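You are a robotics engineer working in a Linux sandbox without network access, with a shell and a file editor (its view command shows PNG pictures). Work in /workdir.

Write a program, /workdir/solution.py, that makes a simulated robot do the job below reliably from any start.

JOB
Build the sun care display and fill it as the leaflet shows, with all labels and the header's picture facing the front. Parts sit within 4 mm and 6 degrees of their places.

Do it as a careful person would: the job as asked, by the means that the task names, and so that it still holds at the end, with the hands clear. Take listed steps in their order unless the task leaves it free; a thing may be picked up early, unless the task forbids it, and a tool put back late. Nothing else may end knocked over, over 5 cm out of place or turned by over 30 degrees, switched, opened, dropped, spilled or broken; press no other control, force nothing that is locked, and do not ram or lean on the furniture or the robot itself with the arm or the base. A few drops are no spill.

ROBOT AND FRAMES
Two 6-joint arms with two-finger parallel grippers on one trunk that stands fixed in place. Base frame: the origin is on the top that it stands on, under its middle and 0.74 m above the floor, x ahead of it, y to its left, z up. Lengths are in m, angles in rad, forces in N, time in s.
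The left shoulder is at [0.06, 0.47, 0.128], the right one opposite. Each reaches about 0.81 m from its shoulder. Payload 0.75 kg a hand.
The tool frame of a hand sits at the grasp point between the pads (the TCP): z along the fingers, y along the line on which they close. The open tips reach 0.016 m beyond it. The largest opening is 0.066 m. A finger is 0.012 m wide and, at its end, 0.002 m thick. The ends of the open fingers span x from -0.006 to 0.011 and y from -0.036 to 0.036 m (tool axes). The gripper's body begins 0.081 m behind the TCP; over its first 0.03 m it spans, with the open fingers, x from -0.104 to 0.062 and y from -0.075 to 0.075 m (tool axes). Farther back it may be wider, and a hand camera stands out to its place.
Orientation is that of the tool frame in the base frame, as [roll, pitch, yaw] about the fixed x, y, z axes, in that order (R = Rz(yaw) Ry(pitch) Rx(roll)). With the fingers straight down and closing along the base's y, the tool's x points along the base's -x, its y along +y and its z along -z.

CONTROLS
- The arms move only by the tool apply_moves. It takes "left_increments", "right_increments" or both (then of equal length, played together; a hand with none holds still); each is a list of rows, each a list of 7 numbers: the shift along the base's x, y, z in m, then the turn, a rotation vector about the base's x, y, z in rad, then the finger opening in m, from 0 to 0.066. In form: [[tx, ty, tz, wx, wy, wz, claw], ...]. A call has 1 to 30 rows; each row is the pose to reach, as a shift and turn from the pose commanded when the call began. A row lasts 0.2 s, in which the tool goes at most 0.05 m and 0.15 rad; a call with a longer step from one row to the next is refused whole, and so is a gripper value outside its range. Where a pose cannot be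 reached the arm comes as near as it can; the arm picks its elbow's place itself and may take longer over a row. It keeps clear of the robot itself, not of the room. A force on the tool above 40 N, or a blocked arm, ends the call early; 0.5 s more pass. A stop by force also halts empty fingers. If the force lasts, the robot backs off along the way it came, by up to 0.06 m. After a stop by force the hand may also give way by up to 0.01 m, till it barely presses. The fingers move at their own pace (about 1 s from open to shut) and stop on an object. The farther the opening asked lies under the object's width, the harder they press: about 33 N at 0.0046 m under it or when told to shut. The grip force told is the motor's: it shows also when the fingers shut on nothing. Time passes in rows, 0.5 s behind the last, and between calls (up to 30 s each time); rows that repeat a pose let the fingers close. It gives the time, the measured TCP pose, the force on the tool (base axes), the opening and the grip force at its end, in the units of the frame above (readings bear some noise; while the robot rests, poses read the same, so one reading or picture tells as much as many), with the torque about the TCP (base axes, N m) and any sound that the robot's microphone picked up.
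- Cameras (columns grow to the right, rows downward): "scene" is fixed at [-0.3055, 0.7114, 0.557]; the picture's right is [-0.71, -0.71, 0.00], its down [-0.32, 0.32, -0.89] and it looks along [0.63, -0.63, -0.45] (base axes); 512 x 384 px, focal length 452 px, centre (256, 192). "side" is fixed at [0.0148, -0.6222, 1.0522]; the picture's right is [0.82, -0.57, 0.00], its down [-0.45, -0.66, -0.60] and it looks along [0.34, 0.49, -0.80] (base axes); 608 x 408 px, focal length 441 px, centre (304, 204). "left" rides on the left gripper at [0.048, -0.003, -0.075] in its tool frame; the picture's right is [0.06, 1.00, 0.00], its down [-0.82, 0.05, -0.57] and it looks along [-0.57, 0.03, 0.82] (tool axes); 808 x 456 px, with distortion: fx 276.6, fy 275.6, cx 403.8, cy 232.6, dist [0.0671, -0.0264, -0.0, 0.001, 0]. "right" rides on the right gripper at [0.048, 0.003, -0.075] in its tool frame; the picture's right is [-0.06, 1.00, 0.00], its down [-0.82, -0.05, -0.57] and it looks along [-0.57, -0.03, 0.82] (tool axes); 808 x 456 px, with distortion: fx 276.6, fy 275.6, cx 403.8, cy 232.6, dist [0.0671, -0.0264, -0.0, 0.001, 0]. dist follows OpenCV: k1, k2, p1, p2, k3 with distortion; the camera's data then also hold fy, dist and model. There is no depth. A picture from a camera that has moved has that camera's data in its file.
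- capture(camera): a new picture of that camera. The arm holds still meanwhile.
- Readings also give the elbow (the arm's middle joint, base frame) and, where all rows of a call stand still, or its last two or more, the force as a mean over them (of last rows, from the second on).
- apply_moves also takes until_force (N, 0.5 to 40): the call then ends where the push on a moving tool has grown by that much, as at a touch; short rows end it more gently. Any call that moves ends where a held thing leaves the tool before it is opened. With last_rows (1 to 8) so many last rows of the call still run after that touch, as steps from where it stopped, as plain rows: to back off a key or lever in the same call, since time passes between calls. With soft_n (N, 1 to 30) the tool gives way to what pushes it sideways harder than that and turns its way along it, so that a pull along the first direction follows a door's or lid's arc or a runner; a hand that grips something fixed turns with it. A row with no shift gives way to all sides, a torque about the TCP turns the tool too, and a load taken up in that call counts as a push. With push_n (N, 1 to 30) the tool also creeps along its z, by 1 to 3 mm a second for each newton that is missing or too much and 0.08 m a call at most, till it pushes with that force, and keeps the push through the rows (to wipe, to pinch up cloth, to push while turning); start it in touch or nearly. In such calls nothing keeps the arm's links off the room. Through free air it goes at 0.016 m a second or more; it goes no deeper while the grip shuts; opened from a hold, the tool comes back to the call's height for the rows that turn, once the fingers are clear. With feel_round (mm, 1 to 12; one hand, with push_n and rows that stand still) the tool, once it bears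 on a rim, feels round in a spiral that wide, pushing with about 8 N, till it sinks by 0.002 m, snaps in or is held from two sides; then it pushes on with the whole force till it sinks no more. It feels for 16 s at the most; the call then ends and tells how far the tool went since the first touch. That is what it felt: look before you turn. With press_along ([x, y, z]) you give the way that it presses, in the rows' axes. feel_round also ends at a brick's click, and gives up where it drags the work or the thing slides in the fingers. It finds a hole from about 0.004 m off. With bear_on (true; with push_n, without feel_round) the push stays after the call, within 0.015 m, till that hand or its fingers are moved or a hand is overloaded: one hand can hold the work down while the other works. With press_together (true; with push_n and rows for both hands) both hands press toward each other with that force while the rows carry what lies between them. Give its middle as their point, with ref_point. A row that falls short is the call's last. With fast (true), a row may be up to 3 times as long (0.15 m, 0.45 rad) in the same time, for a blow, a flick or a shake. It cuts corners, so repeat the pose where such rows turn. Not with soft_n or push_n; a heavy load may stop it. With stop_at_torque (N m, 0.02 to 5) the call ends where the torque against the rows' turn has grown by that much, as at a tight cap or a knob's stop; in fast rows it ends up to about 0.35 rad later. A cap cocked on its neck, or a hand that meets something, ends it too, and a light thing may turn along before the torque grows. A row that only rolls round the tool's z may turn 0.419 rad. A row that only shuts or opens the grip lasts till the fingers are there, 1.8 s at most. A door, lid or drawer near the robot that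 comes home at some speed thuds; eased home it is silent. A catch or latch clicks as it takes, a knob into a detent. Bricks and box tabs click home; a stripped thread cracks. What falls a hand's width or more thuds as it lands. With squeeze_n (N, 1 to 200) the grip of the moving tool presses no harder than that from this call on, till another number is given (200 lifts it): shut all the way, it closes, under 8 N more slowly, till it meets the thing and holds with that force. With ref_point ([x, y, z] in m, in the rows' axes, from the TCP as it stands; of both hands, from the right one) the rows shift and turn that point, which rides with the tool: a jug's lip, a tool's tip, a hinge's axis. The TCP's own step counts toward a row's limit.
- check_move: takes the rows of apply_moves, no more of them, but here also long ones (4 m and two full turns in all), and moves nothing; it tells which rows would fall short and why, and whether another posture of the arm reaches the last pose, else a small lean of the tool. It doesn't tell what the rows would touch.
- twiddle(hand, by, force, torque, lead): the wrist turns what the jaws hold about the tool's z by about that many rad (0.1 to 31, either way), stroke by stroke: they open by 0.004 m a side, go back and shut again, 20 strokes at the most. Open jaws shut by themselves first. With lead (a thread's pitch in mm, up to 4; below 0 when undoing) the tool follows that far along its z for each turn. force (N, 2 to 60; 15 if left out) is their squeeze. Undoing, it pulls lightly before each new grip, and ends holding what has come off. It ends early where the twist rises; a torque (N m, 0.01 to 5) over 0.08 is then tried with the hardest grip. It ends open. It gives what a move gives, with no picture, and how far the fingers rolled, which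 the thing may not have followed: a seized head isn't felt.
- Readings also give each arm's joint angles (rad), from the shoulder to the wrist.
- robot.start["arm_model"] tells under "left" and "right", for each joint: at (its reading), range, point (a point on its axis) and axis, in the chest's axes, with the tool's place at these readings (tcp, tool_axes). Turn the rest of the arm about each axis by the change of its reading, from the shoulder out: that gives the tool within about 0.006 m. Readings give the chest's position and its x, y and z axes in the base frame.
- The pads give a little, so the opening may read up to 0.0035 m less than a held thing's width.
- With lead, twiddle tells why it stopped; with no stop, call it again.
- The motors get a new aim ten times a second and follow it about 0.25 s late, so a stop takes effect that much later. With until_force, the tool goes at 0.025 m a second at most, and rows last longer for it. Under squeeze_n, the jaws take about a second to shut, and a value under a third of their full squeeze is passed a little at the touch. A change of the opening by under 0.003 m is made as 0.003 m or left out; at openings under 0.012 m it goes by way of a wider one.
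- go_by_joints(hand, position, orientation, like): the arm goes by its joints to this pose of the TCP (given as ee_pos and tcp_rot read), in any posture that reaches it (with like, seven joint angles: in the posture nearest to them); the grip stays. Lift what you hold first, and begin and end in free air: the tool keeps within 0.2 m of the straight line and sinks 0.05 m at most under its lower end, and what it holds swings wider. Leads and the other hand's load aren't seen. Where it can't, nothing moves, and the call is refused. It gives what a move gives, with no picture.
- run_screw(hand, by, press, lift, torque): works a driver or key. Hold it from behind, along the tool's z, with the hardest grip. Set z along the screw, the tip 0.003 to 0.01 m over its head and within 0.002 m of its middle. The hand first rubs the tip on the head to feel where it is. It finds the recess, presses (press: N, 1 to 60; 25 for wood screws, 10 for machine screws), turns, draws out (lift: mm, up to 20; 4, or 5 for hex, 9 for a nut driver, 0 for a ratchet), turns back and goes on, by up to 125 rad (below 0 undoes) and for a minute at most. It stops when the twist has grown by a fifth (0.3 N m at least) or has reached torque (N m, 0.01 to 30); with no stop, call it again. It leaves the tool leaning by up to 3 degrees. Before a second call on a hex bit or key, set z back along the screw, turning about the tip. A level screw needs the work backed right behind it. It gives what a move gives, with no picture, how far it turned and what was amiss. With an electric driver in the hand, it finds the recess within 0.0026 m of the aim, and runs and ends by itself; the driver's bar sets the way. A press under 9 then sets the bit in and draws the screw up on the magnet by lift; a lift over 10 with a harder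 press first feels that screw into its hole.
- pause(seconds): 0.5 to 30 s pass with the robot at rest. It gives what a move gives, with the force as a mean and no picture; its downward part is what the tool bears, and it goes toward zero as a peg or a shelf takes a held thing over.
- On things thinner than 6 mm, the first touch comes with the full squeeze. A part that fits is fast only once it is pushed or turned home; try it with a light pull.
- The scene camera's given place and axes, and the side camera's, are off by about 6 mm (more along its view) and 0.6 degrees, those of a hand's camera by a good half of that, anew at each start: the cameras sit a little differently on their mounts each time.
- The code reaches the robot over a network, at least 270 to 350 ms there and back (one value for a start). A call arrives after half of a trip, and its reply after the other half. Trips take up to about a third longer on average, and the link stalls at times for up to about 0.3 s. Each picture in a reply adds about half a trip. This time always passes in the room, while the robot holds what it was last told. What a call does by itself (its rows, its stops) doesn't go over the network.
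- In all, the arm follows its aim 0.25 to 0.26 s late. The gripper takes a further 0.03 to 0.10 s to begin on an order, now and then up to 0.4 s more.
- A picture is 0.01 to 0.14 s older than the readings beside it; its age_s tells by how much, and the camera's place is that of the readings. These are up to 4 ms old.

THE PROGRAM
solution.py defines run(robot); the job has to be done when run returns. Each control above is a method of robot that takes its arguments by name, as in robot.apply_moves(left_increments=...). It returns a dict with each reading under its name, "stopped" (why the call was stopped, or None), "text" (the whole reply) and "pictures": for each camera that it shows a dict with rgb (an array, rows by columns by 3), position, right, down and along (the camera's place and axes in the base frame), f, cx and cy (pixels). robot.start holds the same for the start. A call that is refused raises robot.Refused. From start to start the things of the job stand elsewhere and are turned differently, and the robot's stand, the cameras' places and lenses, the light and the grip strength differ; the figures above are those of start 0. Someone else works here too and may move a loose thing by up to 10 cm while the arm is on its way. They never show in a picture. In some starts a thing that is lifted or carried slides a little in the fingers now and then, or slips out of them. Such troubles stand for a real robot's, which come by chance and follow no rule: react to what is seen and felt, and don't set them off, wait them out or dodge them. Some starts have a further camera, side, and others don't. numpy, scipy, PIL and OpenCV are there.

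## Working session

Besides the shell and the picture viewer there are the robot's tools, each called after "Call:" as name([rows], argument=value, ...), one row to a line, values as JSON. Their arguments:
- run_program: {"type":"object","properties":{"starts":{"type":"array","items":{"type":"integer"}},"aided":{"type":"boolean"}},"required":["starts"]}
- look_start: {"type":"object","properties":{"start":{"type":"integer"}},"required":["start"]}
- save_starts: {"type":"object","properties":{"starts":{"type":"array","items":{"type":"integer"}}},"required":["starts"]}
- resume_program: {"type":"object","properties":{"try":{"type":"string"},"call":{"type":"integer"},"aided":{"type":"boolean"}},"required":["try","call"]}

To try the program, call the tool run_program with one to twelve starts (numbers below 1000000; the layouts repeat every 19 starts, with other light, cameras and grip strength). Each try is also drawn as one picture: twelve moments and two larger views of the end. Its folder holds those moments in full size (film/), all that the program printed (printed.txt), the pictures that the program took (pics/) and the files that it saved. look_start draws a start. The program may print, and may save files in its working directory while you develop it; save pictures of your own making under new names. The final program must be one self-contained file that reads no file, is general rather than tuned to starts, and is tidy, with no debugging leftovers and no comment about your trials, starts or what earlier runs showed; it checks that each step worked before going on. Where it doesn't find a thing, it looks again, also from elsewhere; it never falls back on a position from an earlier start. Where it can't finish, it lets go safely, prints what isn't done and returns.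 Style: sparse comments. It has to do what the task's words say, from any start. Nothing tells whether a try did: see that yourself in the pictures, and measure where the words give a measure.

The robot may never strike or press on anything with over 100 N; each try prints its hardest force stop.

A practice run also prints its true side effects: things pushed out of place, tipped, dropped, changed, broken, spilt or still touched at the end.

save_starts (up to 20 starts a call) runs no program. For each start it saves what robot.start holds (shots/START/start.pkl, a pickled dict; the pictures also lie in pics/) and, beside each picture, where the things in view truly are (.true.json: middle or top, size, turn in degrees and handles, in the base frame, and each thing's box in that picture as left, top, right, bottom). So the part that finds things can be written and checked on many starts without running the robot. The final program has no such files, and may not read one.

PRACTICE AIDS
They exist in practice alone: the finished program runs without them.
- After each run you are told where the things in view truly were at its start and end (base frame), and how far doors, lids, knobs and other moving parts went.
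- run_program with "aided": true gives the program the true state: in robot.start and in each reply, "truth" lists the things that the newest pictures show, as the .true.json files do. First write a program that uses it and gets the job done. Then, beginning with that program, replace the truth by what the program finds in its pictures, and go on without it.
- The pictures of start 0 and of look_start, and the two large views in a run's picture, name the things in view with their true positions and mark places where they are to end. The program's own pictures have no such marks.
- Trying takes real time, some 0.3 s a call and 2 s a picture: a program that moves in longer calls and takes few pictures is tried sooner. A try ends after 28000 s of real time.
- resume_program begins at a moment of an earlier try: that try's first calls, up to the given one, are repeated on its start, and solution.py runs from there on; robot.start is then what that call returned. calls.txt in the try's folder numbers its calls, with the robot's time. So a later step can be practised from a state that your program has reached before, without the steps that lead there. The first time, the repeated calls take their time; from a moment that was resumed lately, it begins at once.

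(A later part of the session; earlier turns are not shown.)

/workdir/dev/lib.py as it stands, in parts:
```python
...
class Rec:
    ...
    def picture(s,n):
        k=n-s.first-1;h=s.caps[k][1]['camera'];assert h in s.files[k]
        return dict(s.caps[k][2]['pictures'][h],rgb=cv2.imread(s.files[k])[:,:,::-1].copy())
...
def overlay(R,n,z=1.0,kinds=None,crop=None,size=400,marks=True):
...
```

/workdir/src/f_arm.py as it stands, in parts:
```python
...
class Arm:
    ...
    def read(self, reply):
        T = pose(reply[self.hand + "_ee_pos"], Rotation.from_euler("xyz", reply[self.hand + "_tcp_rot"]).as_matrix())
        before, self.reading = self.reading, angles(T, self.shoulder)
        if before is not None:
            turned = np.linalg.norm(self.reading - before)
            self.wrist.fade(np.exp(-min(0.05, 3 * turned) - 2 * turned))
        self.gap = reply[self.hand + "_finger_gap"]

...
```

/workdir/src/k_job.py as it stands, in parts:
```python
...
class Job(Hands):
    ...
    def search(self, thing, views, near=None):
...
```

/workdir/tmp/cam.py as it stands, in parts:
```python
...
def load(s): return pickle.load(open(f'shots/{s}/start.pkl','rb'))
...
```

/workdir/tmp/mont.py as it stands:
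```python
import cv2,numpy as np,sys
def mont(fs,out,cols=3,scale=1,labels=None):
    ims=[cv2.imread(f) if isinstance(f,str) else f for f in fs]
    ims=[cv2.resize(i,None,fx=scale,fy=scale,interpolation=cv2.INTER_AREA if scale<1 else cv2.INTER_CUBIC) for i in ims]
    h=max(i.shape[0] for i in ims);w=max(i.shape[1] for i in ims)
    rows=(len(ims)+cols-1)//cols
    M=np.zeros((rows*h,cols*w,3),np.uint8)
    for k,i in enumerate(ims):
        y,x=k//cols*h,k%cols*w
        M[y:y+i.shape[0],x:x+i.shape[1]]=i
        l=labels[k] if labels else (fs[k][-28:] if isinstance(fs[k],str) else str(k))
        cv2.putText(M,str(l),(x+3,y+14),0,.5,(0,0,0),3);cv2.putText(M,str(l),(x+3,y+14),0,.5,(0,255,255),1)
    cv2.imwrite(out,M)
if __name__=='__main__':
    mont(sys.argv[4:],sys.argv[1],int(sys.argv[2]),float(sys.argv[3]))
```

Call:
run_program(starts=[7,8,9,10,11,12,13,14,15,16,17,18], aided=true)

```text
start 7: the program ran to its end; ended at 265 s after 90 calls; force stops 0; side effects: none; picture: runs/021_start7/film.png
truly, at the start (base frame, m): shelf support middle [0.355, 0.4, 0.044], turned -64.0 degrees; shelf support middle [0.381, 0.346, 0.044], turned -64.0 degrees; display shelf middle [0.277, -0.374, 0.007], turned -84.0 degrees; header board middle [0.553, 0.144, 0.108], turned -93.0 degrees; sun topper middle [0.423, 0.261, 0.04], turned -64.0 degrees; yellow tester tube middle [0.472, -0.133, 0.056], turned -155.0 degrees; orange tester tube middle [0.583, -0.098, 0.056], turned 151.0 degrees; blue tester tube middle [0.094, -0.26, 0.056], turned -90.0 degrees; green tester bottle middle [0.42, -0.536, 0.044], turned -140.0 degrees; white tester bottle middle [0.439, -0.304, 0.044], turned 3.0 degrees; cooling mask carton middle [0.489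, -0.195, 0.041], turned 171.0 degrees; lip balm stick middle [0.479, -0.408, 0.035], turned -50.0 degrees; lip balm stick middle [0.515, -0.25, 0.035], turned -39.0 degrees; display plinth middle [0.335, -0.02, 0.013], turned -90.0 degrees; slotted part holder middle [0.394, 0.319, 0.011], turned -64.0 degrees; slotted board holder middle [0.557, 0.144, 0.011], turned -93.0 degrees
truly, at the end (base frame, m): shelf support middle [0.491, 0.285, 0.014], turned 26.0 degrees; shelf support middle [0.381, 0.347, 0.044], turned -64.0 degrees; display shelf middle [0.277, -0.374, 0.007], turned -84.0 degrees; header board middle [0.553, 0.144, 0.108], turned -93.0 degrees; sun topper middle [0.422, 0.262, 0.04], turned -64.0 degrees; yellow tester tube middle [0.472, -0.133, 0.056], turned -155.0 degrees; orange tester tube middle [0.583, -0.098, 0.056], turned 151.0 degrees; blue tester tube middle [0.094, -0.26, 0.056], turned -90.0 degrees; green tester bottle middle [0.42, -0.536, 0.044], turned -140.0 degrees; white tester bottle middle [0.439, -0.304, 0.044], turned 3.0 degrees; cooling mask carton middle [0.489, -0.195, 0.041], turned 171.0 degrees; lip balm stick middle [0.479, -0.408, 0.035], turned -50.0 degrees; lip balm stick middle [0.515, -0.25, 0.035], turned -39.0 degrees; slotted part holder middle [0.394, 0.32, 0.011], turned -64.0 degrees
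Stopped because the support is not in its place: there is no grip for the support. Not done: support, support, shelf, header, topper, green bottle, carton, white bottle, yellow tube, orange tube, blue tube, lip balm, lip balm
TROUBLE:13 ENTER:0 RELOCATE:1 left the tool;:0 INDUCED:1 calls 90 pics 36 t 265 cpu 84 done 0

start 8: the program ran to its end; ended at 759 s after 245 calls; force stops 0; side effects: none; picture: runs/021_start8/film.png
truly, at the start (base frame, m): shelf support middle [0.326, 0.433, 0.044], turned -89.0 degrees; shelf support middle [0.326, 0.373, 0.044], turned -89.0 degrees; display shelf middle [0.193, -0.322, 0.007], turned 94.0 degrees; header board middle [0.557, 0.137, 0.108], turned -88.0 degrees; sun topper middle [0.327, 0.278, 0.04], turned -89.0 degrees; yellow tester tube middle [0.346, -0.477, 0.056], turned 166.0 degrees; orange tester tube middle [0.479, -0.093, 0.056], turned 68.0 degrees; blue tester tube middle [0.492, -0.286, 0.056], turned 63.0 degrees; green tester bottle middle [0.331, -0.246, 0.044], turned -149.0 degrees; white tester bottle middle [0.422, -0.334, 0.044], turned 2.0 degrees; cooling mask carton middle [0.426, -0.558, 0.041], turned -128.0 degrees; lip balm stick middle [0.498, -0.404, 0.035], turned 171.0 degrees; lip balm stick middle [0.571, -0.051, 0.035], turned 76.0 degrees; display plinth middle [0.335, -0.02, 0.013], turned -90.0 degrees; slotted part holder middle [0.326, 0.343, 0.011], turned -89.0 degrees; slotted board holder middle [0.561, 0.137, 0.011], turned -88.0 degrees
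truly, at the end (base frame, m): shelf support middle [0.363, -0.138, 0.048], turned -90.0 degrees; shelf support middle [0.363, 0.098, 0.048], turned -90.0 degrees; display shelf middle [0.364, -0.02, 0.073], turned -90.0 degrees; header board middle [0.405, -0.02, 0.109], turned -90.0 degrees; sun topper middle [0.315, -0.119, 0.05], turned 101.0 degrees; yellow tester tube middle [0.346, -0.477, 0.056], turned 166.0 degrees; orange tester tube middle [0.479, -0.093, 0.056], turned 68.0 degrees; blue tester tube middle [0.492, -0.286, 0.056], turned 63.0 degrees; green tester bottle middle [0.331, -0.246, 0.044], turned -149.0 degrees; white tester bottle middle [0.422, -0.334, 0.044], turned 2.0 degrees; cooling mask carton middle [0.426, -0.558, 0.041], turned -128.0 degrees; lip balm stick middle [0.498, -0.404, 0.035], turned 171.0 degrees; lip balm stick middle [0.571, -0.051, 0.035], turned 76.0 degrees; slotted part holder middle [0.325, 0.344, 0.011], turned -90.0 degrees
Stopped because the topper is not in its place: there is no grip for the topper. Not done: topper, green bottle, carton, white bottle, yellow tube, orange tube, blue tube, lip balm, lip balm
TROUBLE:13 ENTER:4 RELOCATE:2 left the tool;:0 INDUCED:1 calls 245 pics 103 t 758 cpu 217 done 4

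start 9: the program ran to its end; ended at 265 s after 87 calls; force stops 0; side effects: none; picture: runs/021_start9/film.png
truly, at the start (base frame, m): shelf support middle [0.275, 0.321, 0.044], turned -75.0 degrees; shelf support middle [0.29, 0.263, 0.044], turned -75.0 degrees; display shelf middle [0.278, -0.441, 0.007], turned -92.0 degrees; header board middle [0.539, 0.135, 0.108], turned -69.0 degrees; sun topper middle [0.315, 0.171, 0.04], turned -75.0 degrees; yellow tester tube middle [0.158, -0.281, 0.056], turned -129.0 degrees; orange tester tube middle [0.376, -0.306, 0.056], turned -1.0 degrees; blue tester tube middle [0.416, -0.473, 0.056], turned 168.0 degrees; green tester bottle middle [0.563, -0.125, 0.044], turned -145.0 degrees; white tester bottle middle [0.492, -0.103, 0.044], turned 33.0 degrees; cooling mask carton middle [0.143, -0.067, 0.041], turned 157.0 degrees; lip balm stick middle [0.516, -0.397, 0.035], turned -168.0 degrees; lip balm stick middle [0.385, -0.416, 0.035], turned -12.0 degrees; display plinth middle [0.335, -0.07, 0.013], turned -90.0 degrees; slotted part holder middle [0.298, 0.234, 0.011], turned -75.0 degrees; slotted board holder middle [0.543, 0.137, 0.011], turned -69.0 degrees
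truly, at the end (base frame, m): shelf support middle [0.493, 0.08, 0.016], turned -159.0 degrees; shelf support middle [0.29, 0.264, 0.044], turned -75.0 degrees; display shelf middle [0.278, -0.441, 0.007], turned -92.0 degrees; header board middle [0.548, 0.139, 0.108], turned -69.0 degrees; sun topper middle [0.315, 0.172, 0.04], turned -75.0 degrees; yellow tester tube middle [0.158, -0.281, 0.056], turned -129.0 degrees; orange tester tube middle [0.376, -0.306, 0.056], turned -1.0 degrees; blue tester tube middle [0.416, -0.473, 0.056], turned 168.0 degrees; green tester bottle middle [0.563, -0.125, 0.044], turned -145.0 degrees; white tester bottle middle [0.492, -0.103, 0.044], turned 33.0 degrees; cooling mask carton middle [0.143, -0.067, 0.041], turned 157.0 degrees; lip balm stick middle [0.516, -0.397, 0.035], turned -168.0 degrees; lip balm stick middle [0.385, -0.416, 0.035], turned -12.0 degrees; sun stick carton middle [0.24, 0.8, 0.009], turned 7.0 degrees
Stopped because the support is not in its place: there is no grip for the support. Not done: support, support, shelf, header, topper, green bottle, carton, white bottle, yellow tube, orange tube, blue tube, lip balm, lip balm
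TROUBLE:13 ENTER:0 RELOCATE:1 left the tool;:0 INDUCED:1 calls 87 pics 36 t 265 cpu 84 done 0

start 10: the program ran to its end; ended at 1017 s after 395 calls; force stops 0; side effects: none; picture: runs/021_start10/film.png
truly, at the start (base frame, m): shelf support middle [0.376, 0.398, 0.044], turned -118.0 degrees; shelf support middle [0.347, 0.346, 0.044], turned -118.0 degrees; display shelf middle [0.269, -0.386, 0.007], turned -91.0 degrees; header board middle [0.58, 0.116, 0.108], turned -57.0 degrees; sun topper middle [0.302, 0.262, 0.04], turned -118.0 degrees; yellow tester tube middle [0.34, -0.394, 0.056], turned -113.0 degrees; orange tester tube middle [0.473, -0.166, 0.056], turned 117.0 degrees; blue tester tube middle [0.468, -0.5, 0.056], turned 56.0 degrees; green tester bottle middle [0.094, -0.105, 0.044], turned 142.0 degrees; white tester bottle middle [0.484, -0.417, 0.044], turned 42.0 degrees; cooling mask carton middle [0.488, -0.271, 0.041], turned -147.0 degrees; lip balm stick middle [0.184, -0.285, 0.035], turned -157.0 degrees; lip balm stick middle [0.39, -0.27, 0.035], turned 6.0 degrees; display plinth middle [0.335, -0.02, 0.013], turned -90.0 degrees; slotted part holder middle [0.333, 0.319, 0.011], turned -118.0 degrees; slotted board holder middle [0.583, 0.118, 0.011], turned -57.0 degrees
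truly, at the end (base frame, m): shelf support middle [0.363, -0.138, 0.048], turned -90.0 degrees; shelf support middle [0.363, 0.098, 0.048], turned -90.0 degrees; display shelf middle [0.363, -0.02, 0.073], turned 90.0 degrees; header board middle [0.403, -0.019, 0.109], turned -90.0 degrees; sun topper middle [0.4, -0.019, 0.211], turned -90.0 degrees; yellow tester tube middle [0.34, -0.394, 0.056], turned -113.0 degrees; orange tester tube middle [0.505, -0.194, 0.015], turned 52.0 degrees; blue tester tube middle [0.468, -0.5, 0.056], turned 56.0 degrees; green tester bottle middle [0.362, 0.051, 0.115], turned -89.0 degrees; white tester bottle middle [0.484, -0.417, 0.044], turned 42.0 degrees; cooling mask carton middle [0.509, -0.095, 0.03], turned 112.0 degrees; lip balm stick middle [0.184, -0.285, 0.035], turned -157.0 degrees; lip balm stick middle [0.39, -0.27, 0.035], turned 6.0 degrees; slotted part holder middle [0.332, 0.319, 0.011], turned -119.0 degrees
Stopped because the carton is not in its place: there is no grip for the carton. Not done: carton, white bottle, yellow tube, orange tube, blue tube, lip balm, lip balm
TROUBLE:15 ENTER:8 RELOCATE:4 left the tool;:2 INDUCED:2 calls 395 pics 166 t 1017 cpu 186 done 6

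start 11: the program ran to its end; ended at 1056 s after 399 calls; force stops 0; side effects: none; picture: runs/021_start11/film.png
truly, at the start (base frame, m): shelf support middle [0.208, 0.363, 0.044], turned -86.0 degrees; shelf support middle [0.212, 0.303, 0.044], turned -86.0 degrees; display shelf middle [0.212, -0.339, 0.007], turned -92.0 degrees; header board middle [0.54, 0.065, 0.108], turned -121.0 degrees; sun topper middle [0.218, 0.209, 0.04], turned -86.0 degrees; yellow tester tube middle [0.032, -0.091, 0.056], turned -81.0 degrees; orange tester tube middle [0.351, -0.239, 0.056], turned 159.0 degrees; blue tester tube middle [0.373, -0.452, 0.056], turned -102.0 degrees; green tester bottle middle [0.03, -0.24, 0.044], turned 28.0 degrees; white tester bottle middle [0.426, -0.166, 0.044], turned -115.0 degrees; cooling mask carton middle [0.274, -0.522, 0.041], turned -145.0 degrees; lip balm stick middle [0.37, -0.543, 0.035], turned -10.0 degrees; lip balm stick middle [0.406, -0.305, 0.035], turned -124.0 degrees; display plinth middle [0.285, -0.02, 0.013], turned -90.0 degrees; slotted board holder middle [0.543, 0.063, 0.011], turned -121.0 degrees; slotted part holder middle [0.214, 0.273, 0.011], turned -86.0 degrees
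truly, at the end (base frame, m): shelf support middle [0.313, -0.138, 0.048], turned 90.0 degrees; shelf support middle [0.313, 0.098, 0.048], turned -90.0 degrees; display shelf middle [0.314, -0.02, 0.073], turned 90.0 degrees; header board middle [0.355, -0.02, 0.109], turned -90.0 degrees; sun topper middle [0.355, -0.02, 0.211], turned 89.0 degrees; yellow tester tube middle [0.032, -0.091, 0.056], turned -81.0 degrees; orange tester tube middle [0.351, -0.239, 0.056], turned 159.0 degrees; blue tester tube middle [0.373, -0.452, 0.056], turned -102.0 degrees; green tester bottle middle [0.314, 0.053, 0.115], turned -91.0 degrees; white tester bottle middle [0.48, -0.217, 0.017], turned -134.0 degrees; cooling mask carton middle [0.314, -0.019, 0.112], turned -90.0 degrees; lip balm stick middle [0.37, -0.543, 0.035], turned -10.0 degrees; lip balm stick middle [0.406, -0.305, 0.035], turned -124.0 degrees; pink rugby ball middle [0.58, 0.44, 0.056], turned 93.0 degrees
Stopped because the white bottle is not in its place: there is no grip for the white bottle. Not done: white bottle, yellow tube, orange tube, blue tube, lip balm, lip balm
TROUBLE:15 ENTER:8 RELOCATE:3 left the tool;:0 INDUCED:3 calls 399 pics 164 t 1056 cpu 185 done 7

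start 12: the program ran to its end; ended at 823 s after 314 calls; force stops 0; side effects: none; picture: runs/021_start12/film.png
truly, at the start (base frame, m): shelf support middle [0.369, 0.318, 0.044], turned -115.0 degrees; shelf support middle [0.343, 0.264, 0.044], turned -115.0 degrees; display shelf middle [0.265, -0.405, 0.007], turned 89.0 degrees; header board middle [0.619, 0.044, 0.108], turned -73.0 degrees; sun topper middle [0.303, 0.178, 0.04], turned -115.0 degrees; yellow tester tube middle [0.525, -0.453, 0.056], turned 82.0 degrees; orange tester tube middle [0.527, -0.182, 0.056], turned -138.0 degrees; blue tester tube middle [0.426, -0.532, 0.056], turned 79.0 degrees; green tester bottle middle [0.426, -0.444, 0.044], turned -127.0 degrees; white tester bottle middle [0.149, -0.336, 0.044], turned -140.0 degrees; cooling mask carton middle [0.352, -0.394, 0.041], turned -159.0 degrees; lip balm stick middle [0.072, -0.334, 0.035], turned 55.0 degrees; lip balm stick middle [0.425, -0.283, 0.035], turned -5.0 degrees; slotted part holder middle [0.331, 0.237, 0.011], turned -115.0 degrees; display plinth middle [0.335, -0.07, 0.013], turned -90.0 degrees; slotted board holder middle [0.623, 0.045, 0.011], turned -73.0 degrees
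truly, at the end (base frame, m): shelf support middle [0.363, -0.188, 0.048], turned -90.0 degrees; shelf support middle [0.363, 0.048, 0.048], turned 90.0 degrees; display shelf middle [0.364, -0.07, 0.073], turned -90.0 degrees; header board middle [0.405, -0.07, 0.109], turned -90.0 degrees; sun topper middle [0.405, -0.069, 0.211], turned -89.0 degrees; yellow tester tube middle [0.525, -0.453, 0.056], turned 82.0 degrees; orange tester tube middle [0.527, -0.182, 0.056], turned -138.0 degrees; blue tester tube middle [0.426, -0.532, 0.056], turned 79.0 degrees; green tester bottle middle [0.364, 0.002, 0.115], turned -92.0 degrees; white tester bottle middle [0.149, -0.336, 0.044], turned -140.0 degrees; cooling mask carton middle [0.225, -0.26, 0.012], turned -93.0 degrees; lip balm stick middle [0.072, -0.334, 0.035], turned 55.0 degrees; lip balm stick middle [0.425, -0.283, 0.035], turned -5.0 degrees; sun stick carton middle [0.24, 0.8, 0.009], turned 7.0 degrees
Stopped because the carton is not in its place: there is no grip for the carton. Not done: carton, white bottle, yellow tube, orange tube, blue tube, lip balm, lip balm
TROUBLE:13 ENTER:6 RELOCATE:2 left the tool;:0 INDUCED:1 calls 314 pics 134 t 823 cpu 140 done 6

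start 13: the program ran to its end; ended at 1673 s after 568 calls; force stops 0; side effects: none; picture: runs/021_start13/film.png
truly, at the start (base frame, m): shelf support middle [0.354, 0.434, 0.044], turned -107.0 degrees; shelf support middle [0.337, 0.377, 0.044], turned -107.0 degrees; display shelf middle [0.083, -0.192, 0.007], turned 85.0 degrees; header board middle [0.52, 0.178, 0.108], turned -62.0 degrees; sun topper middle [0.309, 0.286, 0.04], turned -107.0 degrees; yellow tester tube middle [0.45, -0.38, 0.056], turned -107.0 degrees; orange tester tube middle [0.285, -0.304, 0.056], turned 119.0 degrees; blue tester tube middle [0.358, -0.22, 0.056], turned 58.0 degrees; green tester bottle middle [0.444, -0.026, 0.044], turned 103.0 degrees; white tester bottle middle [0.371, -0.376, 0.044], turned 0.0 degrees; cooling mask carton middle [0.252, -0.423, 0.041], turned 128.0 degrees; lip balm stick middle [0.404, -0.438, 0.035], turned -2.0 degrees; lip balm stick middle [0.278, -0.226, 0.035], turned 106.0 degrees; display plinth middle [0.285, 0.03, 0.013], turned -90.0 degrees; slotted board holder middle [0.523, 0.179, 0.011], turned -62.0 degrees; slotted part holder middle [0.328, 0.348, 0.011], turned -107.0 degrees
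truly, at the end (base frame, m): shelf support middle [0.313, -0.088, 0.048], turned -90.0 degrees; shelf support middle [0.313, 0.148, 0.048], turned -90.0 degrees; display shelf middle [0.312, 0.03, 0.073], turned -90.0 degrees; header board middle [0.355, 0.03, 0.109], turned -90.0 degrees; sun topper middle [0.355, 0.029, 0.211], turned 90.0 degrees; yellow tester tube middle [0.45, -0.38, 0.056], turned -107.0 degrees; orange tester tube middle [0.285, -0.304, 0.056], turned 119.0 degrees; blue tester tube middle [0.358, -0.22, 0.056], turned 58.0 degrees; green tester bottle middle [0.312, 0.102, 0.115], turned -88.0 degrees; white tester bottle middle [0.253, -0.418, 0.044], turned -83.0 degrees; cooling mask carton middle [0.313, 0.03, 0.112], turned -90.0 degrees; lip balm stick middle [0.404, -0.438, 0.035], turned -2.0 degrees; lip balm stick middle [0.278, -0.226, 0.035], turned 106.0 degrees; slotted part holder middle [0.328, 0.348, 0.011], turned -107.0 degrees; pink rugby ball middle [0.579, 0.493, 0.056], turned 93.0 degrees
Stopped because the white bottle is not in its place: the white bottle cannot be made out. Not done: white bottle, yellow tube, orange tube, blue tube, lip balm, lip balm
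TROUBLE:12 ENTER:7 RELOCATE:1 left the tool;:0 INDUCED:1 calls 568 pics 225 t 1673 cpu 205 done 7

start 14: the program ran to its end; ended at 373 s after 113 calls; force stops 0; side effects: none; picture: runs/021_start14/film.png
truly, at the start (base frame, m): shelf support middle [0.277, 0.358, 0.044], turned -81.0 degrees; shelf support middle [0.287, 0.299, 0.044], turned -81.0 degrees; display shelf middle [0.107, -0.305, 0.007], turned -5.0 degrees; header board middle [0.471, 0.076, 0.108], turned -70.0 degrees; sun topper middle [0.302, 0.205, 0.04], turned -81.0 degrees; yellow tester tube middle [0.409, -0.233, 0.056], turned -83.0 degrees; orange tester tube middle [0.471, -0.277, 0.056], turned -177.0 degrees; blue tester tube middle [0.439, -0.348, 0.056], turned 95.0 degrees; green tester bottle middle [0.385, -0.508, 0.044], turned 58.0 degrees; white tester bottle middle [0.436, -0.092, 0.044], turned -143.0 degrees; cooling mask carton middle [0.51, -0.145, 0.041], turned -11.0 degrees; lip balm stick middle [0.292, -0.426, 0.035], turned -125.0 degrees; lip balm stick middle [0.138, -0.199, 0.035], turned -94.0 degrees; slotted board holder middle [0.475, 0.078, 0.011], turned -70.0 degrees; slotted part holder middle [0.292, 0.269, 0.011], turned -81.0 degrees; display plinth middle [0.285, -0.07, 0.013], turned -90.0 degrees
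truly, at the end (base frame, m): shelf support middle [0.274, 0.116, 0.014], turned -74.0 degrees; shelf support middle [0.287, 0.299, 0.044], turned -81.0 degrees; display shelf middle [0.107, -0.305, 0.007], turned -5.0 degrees; header board middle [0.477, 0.078, 0.109], turned -70.0 degrees; sun topper middle [0.302, 0.206, 0.04], turned -81.0 degrees; yellow tester tube middle [0.409, -0.233, 0.056], turned -83.0 degrees; orange tester tube middle [0.471, -0.277, 0.056], turned -177.0 degrees; blue tester tube middle [0.439, -0.348, 0.056], turned 95.0 degrees; green tester bottle middle [0.385, -0.508, 0.044], turned 58.0 degrees; white tester bottle middle [0.436, -0.092, 0.044], turned -143.0 degrees; cooling mask carton middle [0.51, -0.145, 0.041], turned -11.0 degrees; lip balm stick middle [0.292, -0.426, 0.035], turned -125.0 degrees; lip balm stick middle [0.138, -0.199, 0.035], turned -94.0 degrees; leaflet middle [0.614, -0.42, 0.133], turned -90.0 degrees; sun stick carton middle [0.19, 0.8, 0.009], turned 7.0 degrees
Stopped because the support is not in its place: there is no grip for the support. Not done: support, support, shelf, header, topper, green bottle, carton, white bottle, yellow tube, orange tube, blue tube, lip balm, lip balm
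TROUBLE:13 ENTER:0 RELOCATE:4 left the tool;:0 INDUCED:1 calls 113 pics 48 t 373 cpu 124 done 0

start 15: the program ran to its end; ended at 659 s after 228 calls; force stops 0; side effects: none; picture: runs/021_start15/film.png
truly, at the start (base frame, m): shelf support middle [0.444, 0.38, 0.044], turned -102.0 degrees; shelf support middle [0.432, 0.321, 0.044], turned -102.0 degrees; display shelf middle [0.326, -0.407, 0.007], turned -164.0 degrees; header board middle [0.579, 0.128, 0.108], turned -90.0 degrees; sun topper middle [0.412, 0.228, 0.04], turned -102.0 degrees; yellow tester tube middle [0.501, -0.426, 0.056], turned -86.0 degrees; orange tester tube middle [0.422, -0.261, 0.056], turned -134.0 degrees; blue tester tube middle [0.494, -0.528, 0.056], turned -27.0 degrees; green tester bottle middle [0.511, -0.246, 0.044], turned 39.0 degrees; white tester bottle middle [0.572, -0.092, 0.044], turned 8.0 degrees; cooling mask carton middle [0.128, -0.219, 0.041], turned -74.0 degrees; lip balm stick middle [0.353, -0.214, 0.035], turned -60.0 degrees; lip balm stick middle [0.201, 0.033, 0.035], turned -58.0 degrees; display plinth middle [0.335, -0.02, 0.013], turned -90.0 degrees; slotted part holder middle [0.425, 0.292, 0.011], turned -102.0 degrees; slotted board holder middle [0.583, 0.128, 0.011], turned -90.0 degrees
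truly, at the end (base frame, m): shelf support middle [0.363, -0.138, 0.048], turned -90.0 degrees; shelf support middle [0.363, 0.098, 0.048], turned 90.0 degrees; display shelf middle [0.364, -0.02, 0.073], turned 90.0 degrees; header board middle [0.402, -0.02, 0.109], turned -90.0 degrees; sun topper middle [0.762, 0.39, 0.006], turned -169.0 degrees; yellow tester tube middle [0.501, -0.426, 0.056], turned -86.0 degrees; orange tester tube middle [0.422, -0.261, 0.056], turned -134.0 degrees; blue tester tube middle [0.494, -0.528, 0.056], turned -27.0 degrees; green tester bottle middle [0.511, -0.246, 0.044], turned 39.0 degrees; white tester bottle middle [0.572, -0.092, 0.044], turned 8.0 degrees; cooling mask carton middle [0.128, -0.219, 0.041], turned -74.0 degrees; lip balm stick middle [0.353, -0.214, 0.035], turned -60.0 degrees; lip balm stick middle [0.201, 0.033, 0.035], turned -58.0 degrees
Stopped because the topper is not in its place: there is no grip for the topper. Not done: topper, green bottle, carton, white bottle, yellow tube, orange tube, blue tube, lip balm, lip balm
TROUBLE:13 ENTER:4 RELOCATE:1 left the tool;:0 INDUCED:1 calls 228 pics 98 t 659 cpu 164 done 4

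start 16: the program ran to its end; ended at 2762 s after 673 calls; force stops 0; side effects: none; picture: runs/021_start16/film.png
truly, at the start (base frame, m): shelf support middle [0.248, 0.335, 0.044], turned -79.0 degrees; shelf support middle [0.259, 0.276, 0.044], turned -79.0 degrees; display shelf middle [0.256, -0.51, 0.007], turned 79.0 degrees; header board middle [0.573, 0.055, 0.108], turned -112.0 degrees; sun topper middle [0.277, 0.183, 0.04], turned -79.0 degrees; yellow tester tube middle [0.397, -0.441, 0.056], turned 6.0 degrees; orange tester tube middle [0.412, -0.583, 0.056], turned 17.0 degrees; blue tester tube middle [0.14, -0.079, 0.056], turned -120.0 degrees; green tester bottle middle [0.432, -0.517, 0.044], turned 80.0 degrees; white tester bottle middle [0.214, -0.323, 0.044], turned 144.0 degrees; cooling mask carton middle [0.34, -0.278, 0.041], turned -141.0 degrees; lip balm stick middle [0.411, -0.358, 0.035], turned 135.0 degrees; lip balm stick middle [0.487, -0.191, 0.035], turned 141.0 degrees; display plinth middle [0.335, -0.07, 0.013], turned -90.0 degrees; slotted part holder middle [0.265, 0.246, 0.011], turned -79.0 degrees; slotted board holder middle [0.577, 0.054, 0.011], turned -112.0 degrees
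truly, at the end (base frame, m): shelf support middle [0.363, -0.188, 0.048], turned 90.0 degrees; shelf support middle [0.442, 0.583, 0.028], turned -20.0 degrees; display shelf middle [0.256, -0.51, 0.007], turned 79.0 degrees; header board middle [0.573, 0.055, 0.108], turned -112.0 degrees; sun topper middle [0.277, 0.182, 0.04], turned -79.0 degrees; yellow tester tube middle [0.397, -0.441, 0.056], turned 6.0 degrees; orange tester tube middle [0.412, -0.583, 0.056], turned 17.0 degrees; blue tester tube middle [0.14, -0.079, 0.056], turned -120.0 degrees; green tester bottle middle [0.432, -0.517, 0.044], turned 80.0 degrees; white tester bottle middle [0.214, -0.323, 0.044], turned 144.0 degrees; cooling mask carton middle [0.34, -0.278, 0.041], turned -141.0 degrees; lip balm stick middle [0.411, -0.358, 0.035], turned 135.0 degrees; lip balm stick middle [0.487, -0.191, 0.035], turned 141.0 degrees; sun stick carton middle [0.24, 0.8, 0.009], turned 7.0 degrees
Stopped because the support is not in its place: there is no grip for the support. Not done: support, shelf, header, topper, green bottle, carton, white bottle, yellow tube, orange tube, blue tube, lip balm, lip balm
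TROUBLE:13 ENTER:1 RELOCATE:51 left the tool;:0 INDUCED:1 calls 673 pics 292 t 2762 cpu 1031 done 1

start 17: the program ran to its end; ended at 2489 s after 807 calls; force stops 0; side effects: none; picture: runs/021_start17/film.png
truly, at the start (base frame, m): shelf support middle [0.261, 0.501, 0.044], turned -94.0 degrees; shelf support middle [0.256, 0.441, 0.044], turned -94.0 degrees; display shelf middle [0.267, -0.234, 0.007], turned -88.0 degrees; header board middle [0.557, 0.266, 0.108], turned -98.0 degrees; sun topper middle [0.249, 0.346, 0.04], turned -94.0 degrees; yellow tester tube middle [0.388, -0.356, 0.056], turned -34.0 degrees; orange tester tube middle [0.513, 0.039, 0.056], turned -40.0 degrees; blue tester tube middle [0.454, -0.271, 0.056], turned -33.0 degrees; green tester bottle middle [0.388, -0.158, 0.044], turned 63.0 degrees; white tester bottle middle [0.156, -0.295, 0.044], turned -152.0 degrees; cooling mask carton middle [0.344, -0.272, 0.041], turned 72.0 degrees; lip balm stick middle [0.5, -0.185, 0.035], turned 104.0 degrees; lip balm stick middle [0.185, 0.025, 0.035], turned 146.0 degrees; display plinth middle [0.335, 0.08, 0.013], turned -90.0 degrees; slotted part holder middle [0.254, 0.411, 0.011], turned -94.0 degrees; slotted board holder middle [0.561, 0.266, 0.011], turned -98.0 degrees
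truly, at the end (base frame, m): shelf support middle [0.363, -0.038, 0.048], turned -90.0 degrees; shelf support middle [0.363, 0.198, 0.048], turned -90.0 degrees; display shelf middle [0.364, 0.08, 0.073], turned 90.0 degrees; header board middle [0.405, 0.08, 0.109], turned -90.0 degrees; sun topper middle [0.405, 0.081, 0.211], turned 90.0 degrees; yellow tester tube middle [0.291, 0.142, 0.07], turned -90.0 degrees; orange tester tube middle [0.291, 0.079, 0.07], turned -90.0 degrees; blue tester tube middle [0.489, -0.189, 0.013], turned -126.0 degrees; green tester bottle middle [0.365, 0.152, 0.115], turned -90.0 degrees; white tester bottle middle [0.364, 0.008, 0.115], turned -89.0 degrees; cooling mask carton middle [0.364, 0.079, 0.112], turned -90.0 degrees; lip balm stick middle [0.446, -0.056, 0.012], turned 142.0 degrees; lip balm stick middle [0.185, 0.025, 0.035], turned 146.0 degrees; slotted part holder middle [0.254, 0.411, 0.011], turned -94.0 degrees
Stopped because the blue tube is not in its place: the blue tube is nowhere to be seen. Not done: blue tube, lip balm, lip balm
TROUBLE:14 ENTER:10 RELOCATE:12 left the tool;:0 INDUCED:2 calls 807 pics 338 t 2489 cpu 499 done 10

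start 18: the program ran to its end; ended at 673 s after 194 calls; force stops 0; side effects: none; picture: runs/021_start18/film.png
truly, at the start (base frame, m): shelf support middle [0.304, 0.375, 0.044], turned -94.0 degrees; shelf support middle [0.3, 0.316, 0.044], turned -94.0 degrees; display shelf middle [0.365, -0.444, 0.007], turned -10.0 degrees; header board middle [0.512, 0.2, 0.108], turned -80.0 degrees; sun topper middle [0.294, 0.221, 0.04], turned -94.0 degrees; yellow tester tube middle [0.214, -0.299, 0.056], turned -17.0 degrees; orange tester tube middle [0.555, -0.003, 0.056], turned -91.0 degrees; blue tester tube middle [0.16, -0.078, 0.056], turned 114.0 degrees; green tester bottle middle [0.423, -0.244, 0.044], turned -42.0 degrees; white tester bottle middle [0.546, -0.073, 0.044], turned -93.0 degrees; cooling mask carton middle [0.197, -0.157, 0.041], turned 154.0 degrees; lip balm stick middle [0.367, -0.549, 0.035], turned 154.0 degrees; lip balm stick middle [0.336, -0.271, 0.035], turned -58.0 degrees; display plinth middle [0.335, -0.02, 0.013], turned -90.0 degrees; slotted part holder middle [0.298, 0.286, 0.011], turned -94.0 degrees; slotted board holder middle [0.516, 0.2, 0.011], turned -80.0 degrees
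truly, at the end (base frame, m): shelf support middle [0.363, -0.138, 0.048], turned -90.0 degrees; shelf support middle [0.199, 0.258, 0.003], turned -69.0 degrees; display shelf middle [0.365, -0.444, 0.007], turned -10.0 degrees; header board middle [0.512, 0.2, 0.108], turned -80.0 degrees; sun topper middle [0.294, 0.22, 0.04], turned -94.0 degrees; yellow tester tube middle [0.214, -0.299, 0.056], turned -17.0 degrees; orange tester tube middle [0.555, -0.003, 0.056], turned -91.0 degrees; blue tester tube middle [0.16, -0.078, 0.056], turned 114.0 degrees; green tester bottle middle [0.423, -0.244, 0.044], turned -42.0 degrees; white tester bottle middle [0.546, -0.073, 0.044], turned -93.0 degrees; cooling mask carton middle [0.197, -0.157, 0.041], turned 154.0 degrees; lip balm stick middle [0.367, -0.549, 0.035], turned 154.0 degrees; lip balm stick middle [0.336, -0.271, 0.035], turned -58.0 degrees; slotted part holder middle [0.299, 0.286, 0.011], turned -94.0 degrees
Stopped because the support is not in its place: there is no grip for the support. Not done: support, shelf, header, topper, green bottle, carton, white bottle, yellow tube, orange tube, blue tube, lip balm, lip balm
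TROUBLE:13 ENTER:2 RELOCATE:6 left the tool;:0 INDUCED:1 calls 194 pics 81 t 673 cpu 225 done 1
```

```bash
cd /workdir; for s in 7 8 9 10 11 12 13 14 15 16 17 18; do echo "== $s"; grep -v "stops so far" runs/021_start$s/log.txt | grep "left the tool;\|INDUCED\|search.*True" | awk 'f||/INDUCED|left the tool/{f=1;print}' | cut -c1-125 | sed 's/  */ /g' | head -6; done
```

```text
== 7
 50 148.7 INDUCED DROP [449 243 232]
 64 184.5 search support True [493 284 12] err[1.8 -0.9 -1.8] 45.1d lean 104.5/106
== 8
 181 470.1 INDUCED DROP [298 45 365]
 199 550.0 search topper True [326 -122 39] err[11.1 -2.8 -11.4] -11.3d lean 78.6/35
 233 708.5 search topper True [323 -120 45] err[7.8 -1.1 -4.5] -1.5d lean 53.0/35
== 9
 49 148.8 INDUCED DROP [441 52 281]
 62 180.8 search support True [493 78 17] err[-0.3 -1.8 0.8] 63.2d lean 103.9/106
== 10
 114 309.2 TEXT apply_moves stopped in row 8 (right hand): the held thing left the tool; the commanded pose is now the mea
 115 310.3 TROUBLE the arm stopped: stopped in row 8 (right hand): the held thing left the tool; the commanded pose is now
 125 334.9 search shelf True [263 -386 7] err[-3.6 0.1 0.0] 0.3d lean 0.0/0
 210 543.5 INDUCED DROP [316 253 270]
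 224 577.2 search topper True [323 245 48] err[-2.5 -0.1 0.1] 0.3d lean 0.6/0
 347 868.4 INDUCED DROP [411 -171 435]
== 11
 85 249.2 INDUCED DROP [228 266 208]
 98 280.8 search support True [222 276 24] err[-0.9 1.5 -0.9] -17.1d lean 89.7/90
 263 700.7 INDUCED DROP [184 -119 246]
 276 736.3 search green bottle True [173 -160 15] err[0.3 3.3 -2.0] -178.7d lean 90.7/90
 361 948.9 INDUCED DROP [435 -184 252]
 374 982.9 search white bottle True [480 -215 14] err[0.5 2.3 -2.5] 177.4d lean 87.0/90
== 12
 262 665.4 INDUCED DROP [308 -243 259]
 276 704.2 search carton True [219 -261 11] err[-5.6 -1.0 -1.3] -180.0d lean 89.4/90
== 13
 296 779.8 INDUCED DROP [332 -320 296]
 310 818.3 search white bottle True [270 -397 15] err[-4.6 -1.5 -1.9] 1.2d lean 89.7/90
== 14
 49 147.8 INDUCED DROP [435 132 333]
 62 182.5 search support True [443 198 35] err[156.1 -101.2 -9.3] 11.7d lean 3.2/0
 71 225.6 search support True [519 284 36] err[231.8 -15.3 -7.9] -8.6d lean 20.1/0
 79 267.6 search support True [584 273 35] err[297.1 -26.1 -9.2] -10.6d lean 14.7/0
 90 312.6 search support True [644 409 37] err[356.7 109.7 -7.5] 77.6d lean 24.0/0
== 15
 177 467.2 INDUCED DROP [410 99 332]
 203 599.8 search topper True [762 395 4] err[0.3 5.1 -2.5] -0.1d lean 88.4/90
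== 16
 84 242.6 INDUCED DROP [305 189 220]
 98 279.9 search support True [306 262 62] err[-136.3 -321.1 34.0] 29.5d lean 28.3/90
 109 325.6 search support True [274 172 61] err[-88.7 359.6 13.2] -81.0d lean 6.7/0
 121 395.2 search support True [307 269 54] err[-135.5 -314.2 25.6] 28.4d lean 23.1/90
 130 436.7 search support True [300 290 37] err[-141.9 -293.0 8.9] 28.9d lean 19.4/90
 143 498.0 search support True [324 238 57] err[-118.2 -344.7 29.4] 26.7d lean 34.3/90
== 17
 270 695.5 INDUCED DROP [297 -197 252]
 284 732.7 search carton True [344 -164 11] err[-1.0 0.9 -0.6] -1.0d lean 91.2/90
 438 1091.1 INDUCED DROP [389 -104 277]
== 18
 93 255.6 INDUCED DROP [332 217 212]
 108 297.9 search support True [351 272 59] err[152.3 14.5 55.8] 63.7d lean 22.4/90
 117 338.6 search support True [348 308 53] err[149.0 49.6 50.4] 66.0d lean 15.8/90
 127 381.9 search support True [343 357 37] err[143.5 99.0 33.7] 65.4d lean 6.2/90
 145 440.9 search support True [340 232 37] err[141.0 -26.4 34.5] 69.3d lean 29.0/90
 156 486.6 search support True [299 348 26] err[100.1 90.3 23.0] 65.4d lean 90.2/90
```

```bash
cd /workdir && cat > tmp/slips.py <<'EOF'
import pickle,glob,numpy as np,sys,re
for d in sorted(glob.glob('/workdir/runs/0[12]*_start*')):
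    try: R=pickle.load(open(d+'/rec.pkl','rb'))['rec']
    except Exception: continue
    grab=None
    for i,(n,k,m) in enumerate(R):
        if isinstance(m,str) or n!='apply_moves': continue
        h='left' if 'left_increments' in k else 'right'
        if 'squeeze_n' in k: grab=(np.array(m[h+'_ee_pos']),m['t'],m[h+'_finger_gap'],k['squeeze_n']);prev=m
        if m['stopped'] and 'left the tool' in m['stopped']:
            print(d[-12:],h,'gap',round(grab[2]*1e3),'N',grab[3],'moved',np.round((m[h+'_ee_pos']-grab[0])*1e3),'dt',round(m['t']-grab[1],1),'from start of call',round(m['t']-prev['t'],1),re.search(r'row \d+',m['stopped'])[0],'thud' in m['text'])
        prev=m
EOF
python3 tmp/slips.py; grep -h "True n.*d\[" runs/019_start*/log.txt | grep " at\[\| z " | python3 -c "
import sys,re,collections
c=collections.Counter()
for l in sys.stdin:
    m=re.search(r'#\d+[LR] (.*?) True.*? u([\d.]+) d\[(.*?)\]',l);d=[float(x) for x in m[3].split()]
    if max(map(abs,d[:3]))>3.5 or max(map(abs,d[3:5]))>5: c[m[1]]+=1
print(c)"
```

```text
s/012_start1 right gap 55 N 28 moved [ 73. 100. 162.] dt 7.3 from start of call 5.1 row 11 True
s/018_start3 left gap 5 N 25 moved [  11. -264.   39.] dt 9.2 from start of call 6.0 row 19 False
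s/019_start1 right gap 55 N 28 moved [212. 205.  90.] dt 9.6 from start of call 6.8 row 21 False
s/019_start1 right gap 9 N 16 moved [-56. -33. 167.] dt 8.0 from start of call 5.2 row 13 True
s/019_start6 right gap 55 N 28 moved [ 15.   4. 101.] dt 7.4 from start of call 4.6 row 6 False
s/019_start6 right gap 8 N 16 moved [ 24.  26. 144.] dt 7.7 from start of call 4.9 row 13 True
s/019_start7 right gap 7 N 16 moved [ -3.   6. 103.] dt 6.5 from start of call 3.7 row 6 False
/021_start10 right gap 55 N 28 moved [-1.  0. 20.] dt 2.6 from start of call 2.6 row 8 False
Counter({'blue tube': 13, 'header': 10, 'yellow tube': 7, 'carton': 7, 'orange tube': 6, 'support': 5, 'lip balm': 3, 'green bottle': 2, 'shelf': 1})
```

```bash
cd /workdir
for s in 14 18 7 16; do grep "search support" runs/021_start$s/log.txt | head -1 | cut -c1-30; done; cat > tmp/v.py <<'EOF'
exec(open('/workdir/dev/lib.py').read())
ims=[]
for run,call in (('021_start14',62),('021_start18',108),('021_start7',64),('021_start16',98)):
    R=Rec(run);n=sum(r[0]=='capture' for r in R.rec[:call]);ims.append(cv2.resize(R.picture(n)['rgb'][::-1,::-1,::-1],None,fx=.75,fy=.75,interpolation=cv2.INTER_AREA))
cv2.imwrite('/workdir/tmp/a.png',np.vstack([np.hstack(ims[:2]),np.hstack(ims[2:])]))
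EOF
python3 tmp/v.py
```

```text
  62  182.5    search support 
 108  297.9    search support 
  64  184.5    search support 
  98  279.9    search support 
```

View /workdir/tmp/a.png

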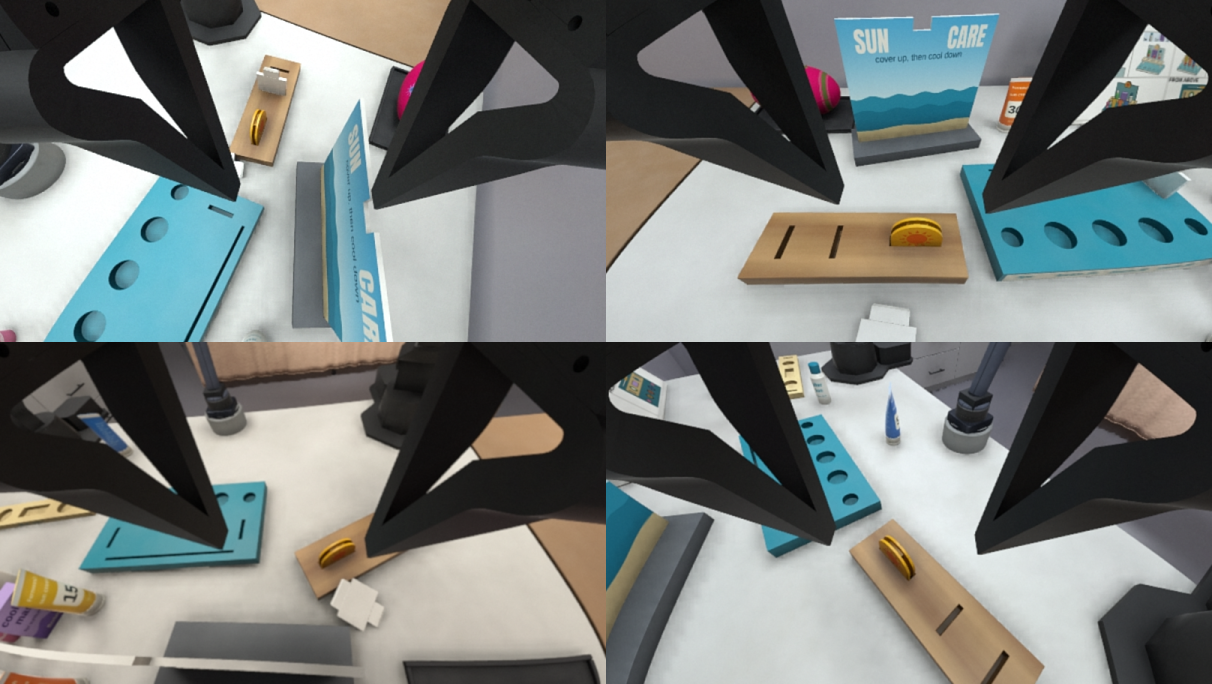

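```bash
cd /workdir && grep -v "stops so far" runs/021_start13/log.txt | awk '$1>=310 && $1<372' | grep -v "line \|jaw\|PARK" | cut -c1-150 | sed 's/  */ /g' | grep "white\|TROU\|plan" | head -24; echo; grep -v "stops so far" runs/021_start17/log.txt | awk '$1>=438' | grep "search\|TROU\|plan\|RELOC\|MOVED" | cut -c1-140 | sed 's/  */ /g' | uniq -f2 | head -14
```

```text
 310 818.3 search white bottle True [270 -397 15] err[-4.6 -1.5 -1.9] 1.2d lean 89.7/90
 313 839.4 #129R white bottle True n119 s0.94 u0.2 d[-0.4 1.6 0.6 0.1 0.3 1.9] err[-5.0 -1.8 -0.4] 2.6d lean 89.8/90 unfaced 
 316 852.2 #130R white bottle True n79 s0.98 u0.7 d[-1.0 -0.2 -1.4 0.1 -0.1 0.3] err[-5.0 -1.2 -0.7] 2.6d lean 89.8/90 unfaced 
 318 858.0 #131R white bottle True n110 s0.92 u0.5 d[0.0 -0.2 -0.3 0.0 -0.0 5.5] err[-5.0 -1.1 -0.9] 6.0d lean 89.8/90 unfaced 
 318 858.0 INSPECT white bottle
 320 864.5 #132R white bottle True n103 s0.91 u0.3 d[-0.3 0.1 0.0 -0.1 0.1 3.1] err[-4.8 -1.1 -0.8] 7.9d lean 89.8/90 unfaced 
 322 872.8 #133R white bottle True n106 s0.93 u0.4 d[-0.1 0.2 -0.2 -0.1 -0.1 3.7] err[-4.9 -1.0 -0.6] 10.6d lean 89.8/90 unfaced 
 324 876.8 #134R white bottle True n110 s0.95 u0.6 d[0.0 -0.4 0.1 -0.1 -0.1 3.9] err[-4.9 -1.0 -0.9] 13.0d lean 89.7/90 unfaced 
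 324 876.8 TROUBLE there is no grip for the white bottle plan
 324 876.8 INSPECT white bottle
 326 881.8 #135R white bottle True n108 s0.96 u0.4 d[0.5 -0.5 0.2 -0.0 -0.1 -2.8] err[-4.7 -1.2 -1.2] 11.3d lean 89.7/90 unfaced 
 328 886.0 #136R white bottle True n94 s0.82 u0.7 d[1.0 1.9 -0.5 0.0 -0.1 -0.6] err[-4.5 -1.5 0.4] 11.0d lean 89.7/90 unfaced 
 330 889.9 #137R white bottle True n109 s0.92 u0.4 d[-0.9 -1.1 0.2 -0.0 0.0 -3.2] err[-4.8 -1.1 -0.7] 9.3d lean 89.7/90 unfaced 
 330 889.9 TROUBLE there is no grip for the white bottle plan
 330 889.9 INSPECT white bottle
 332 895.2 #138R white bottle True n111 s0.93 u0.7 d[0.2 0.1 -0.2 0.0 -0.0 5.4] err[-4.8 -1.0 -0.6] 12.8d lean 89.8/90 unfaced 
 334 899.9 #139R white bottle True n94 s0.82 u0.3 d[0.4 0.2 0.0 -0.0 -0.0 3.3] err[-4.7 -1.2 -0.3] 14.7d lean 89.7/90 unfaced 
 336 903.7 #140R white bottle True n104 s0.90 u0.1 d[-0.1 -0.1 -0.1 -0.0 -0.1 0.3] err[-4.7 -1.1 -0.4] 14.8d lean 89.7/90 unfaced 
 336 903.7 plan 20.2 R w34 spot[0 0 52] z[-0.41 -0.71 -0.57] STAGE [250 -420]
 336 903.7 PICK R white bottle 
 338 911.4 #141R white bottle True n117 s0.93 u1.4 d[0.7 0.5 0.5 0.1 0.0 -4.8] err[-4.5 -1.5 0.3] 11.0d lean 89.8/90 unfaced 
 340 915.0 #142R white bottle True n119 s0.95 u0.8 d[-0.0 0.3 0.4 0.1 -0.0 -2.5] err[-4.5 -1.6 0.7] 9.1d lean 89.9/90 unfaced 
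 342 919.0 #143R white bottle True n114 s0.93 u1.1 d[-0.3 -0.4 0.5 0.1 0.1 0.5] err[-4.6 -1.7 0.6] 9.7d lean 89.9/90 unfaced 
 347 929.4 #144R white bottle True n96 s0.92 u0.1 d[0.0 0.2 -0.0 0.2 -0.0 -2.9] err[-4.0 -1.6 0.2] 8.2d lean 90.2/90 unfaced z 37.3

 441 1098.8 TROUBLE the arm stopped: the held thing left the tool _go/go
 445 1106.0 RELOCATE blue tube
 452 1126.3 search blue tube False [526 -189 57] 
 456 1141.5 search blue tube False [527 -195 56] 
 459 1158.1 search blue tube False [527 -199 58] 
 471 1201.7 search blue tube False [504 -216 20] 
 478 1228.5 search blue tube False [525 -194 56] 
 478 1228.5 TROUBLE the blue tube is nowhere to be seen relocate
 478 1228.5 RELOCATE blue tube
 484 1248.8 search blue tube False [495 -223 13] 
 487 1265.7 search blue tube False [495 -221 13] 
 489 1273.7 search blue tube False [502 -216 56] 
 491 1283.1 search blue tube False [498 -223 19] 
 495 1302.0 search blue tube False [535 -214 58] 
```

```bash
cd /workdir && grep -v "stops so far" runs/021_start13/log.txt | awk '$1>=348' | grep "#.*white\|TROU\|plan\|LET_GO" | cut -c1-150 | sed 's/  */ /g' | head -12; cat > tmp/v.py <<'EOF'
exec(open('/workdir/dev/lib.py').read())
R=Rec('021_start13');mont([overlay(R,n,1,['white'],(70,1),260,False) for n in range(147,155)],'/workdir/tmp/a.png',4,1)
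EOF
python3 tmp/v.py
```

```text
 350 939.6 #145R white bottle True n92 s0.89 u0.2 d[-0.2 -0.0 0.1 -0.1 0.1 1.3] err[-4.5 -1.3 0.4] -37.5d lean 0.4/1 unfaced z 19.3
 352 945.3 LET_GO R
 357 958.5 #146R white bottle True n95 s0.74 u0.3 d[-0.1 -0.1 -0.4 -0.1 -0.1 -1.0] err[-3.9 -1.8 0.1] -37.5d lean 0.0/0 unfaced 
 360 968.1 #147R white bottle True n105 s0.83 u0.5 d[-1.0 -1.1 -0.4 -0.1 0.1 0.4] err[-4.3 -0.7 0.1] -37.4d lean 0.0/0 unfaced 
 363 979.4 #148R white bottle True n103 s0.84 u0.1 d[0.3 0.6 0.2 -0.0 -0.0 0.3] err[-3.9 -1.1 0.1] -37.3d lean 0.0/0 unfaced 
 368 997.9 #149L white bottle True n114 s0.93 u1.2 d[2.6 -2.7 -0.6 -0.1 0.0 -1.1] err[-6.3 -2.0 0.1] -37.9d lean 0.0/0 unfaced 
 371 1009.7 #150R white bottle True n108 s0.89 u0.6 d[-1.6 1.3 0.2 -0.0 0.0 -2.4] err[-4.6 -1.4 0.1] -39.6d lean 0.0/0 unfaced 
 373 1017.2 #151R white bottle True n110 s0.86 u2.0 d[0.1 -0.0 -0.5 -0.2 -0.3 -0.8] err[-3.8 -1.1 0.1] -40.1d lean 0.1/0 unfaced 
 375 1021.8 #152R white bottle True n111 s0.87 u0.6 d[0.1 -0.4 -0.4 -0.1 -0.1 0.1] err[-3.8 -1.0 0.1] -40.3d lean 0.1/0 unfaced 
 378 1035.7 #153L white bottle True n115 s0.93 u1.0 d[2.9 -1.4 -0.1 0.0 0.0 -0.3] err[-5.9 -2.4 0.1] -40.4d lean 0.1/0 unfaced 
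 381 1049.2 #154R white bottle True n99 s0.77 u0.5 d[-2.4 0.3 -0.2 -0.0 0.1 0.7] err[-4.5 -0.9 0.1] -40.0d lean 0.1/0 unfaced 
 383 1053.2 #155R white bottle True n110 s0.87 u0.3 d[-0.4 0.0 -0.3 0.0 0.0 -1.8] err[-4.4 -0.6 0.0] -41.1d lean 0.1/0 unfaced 
```

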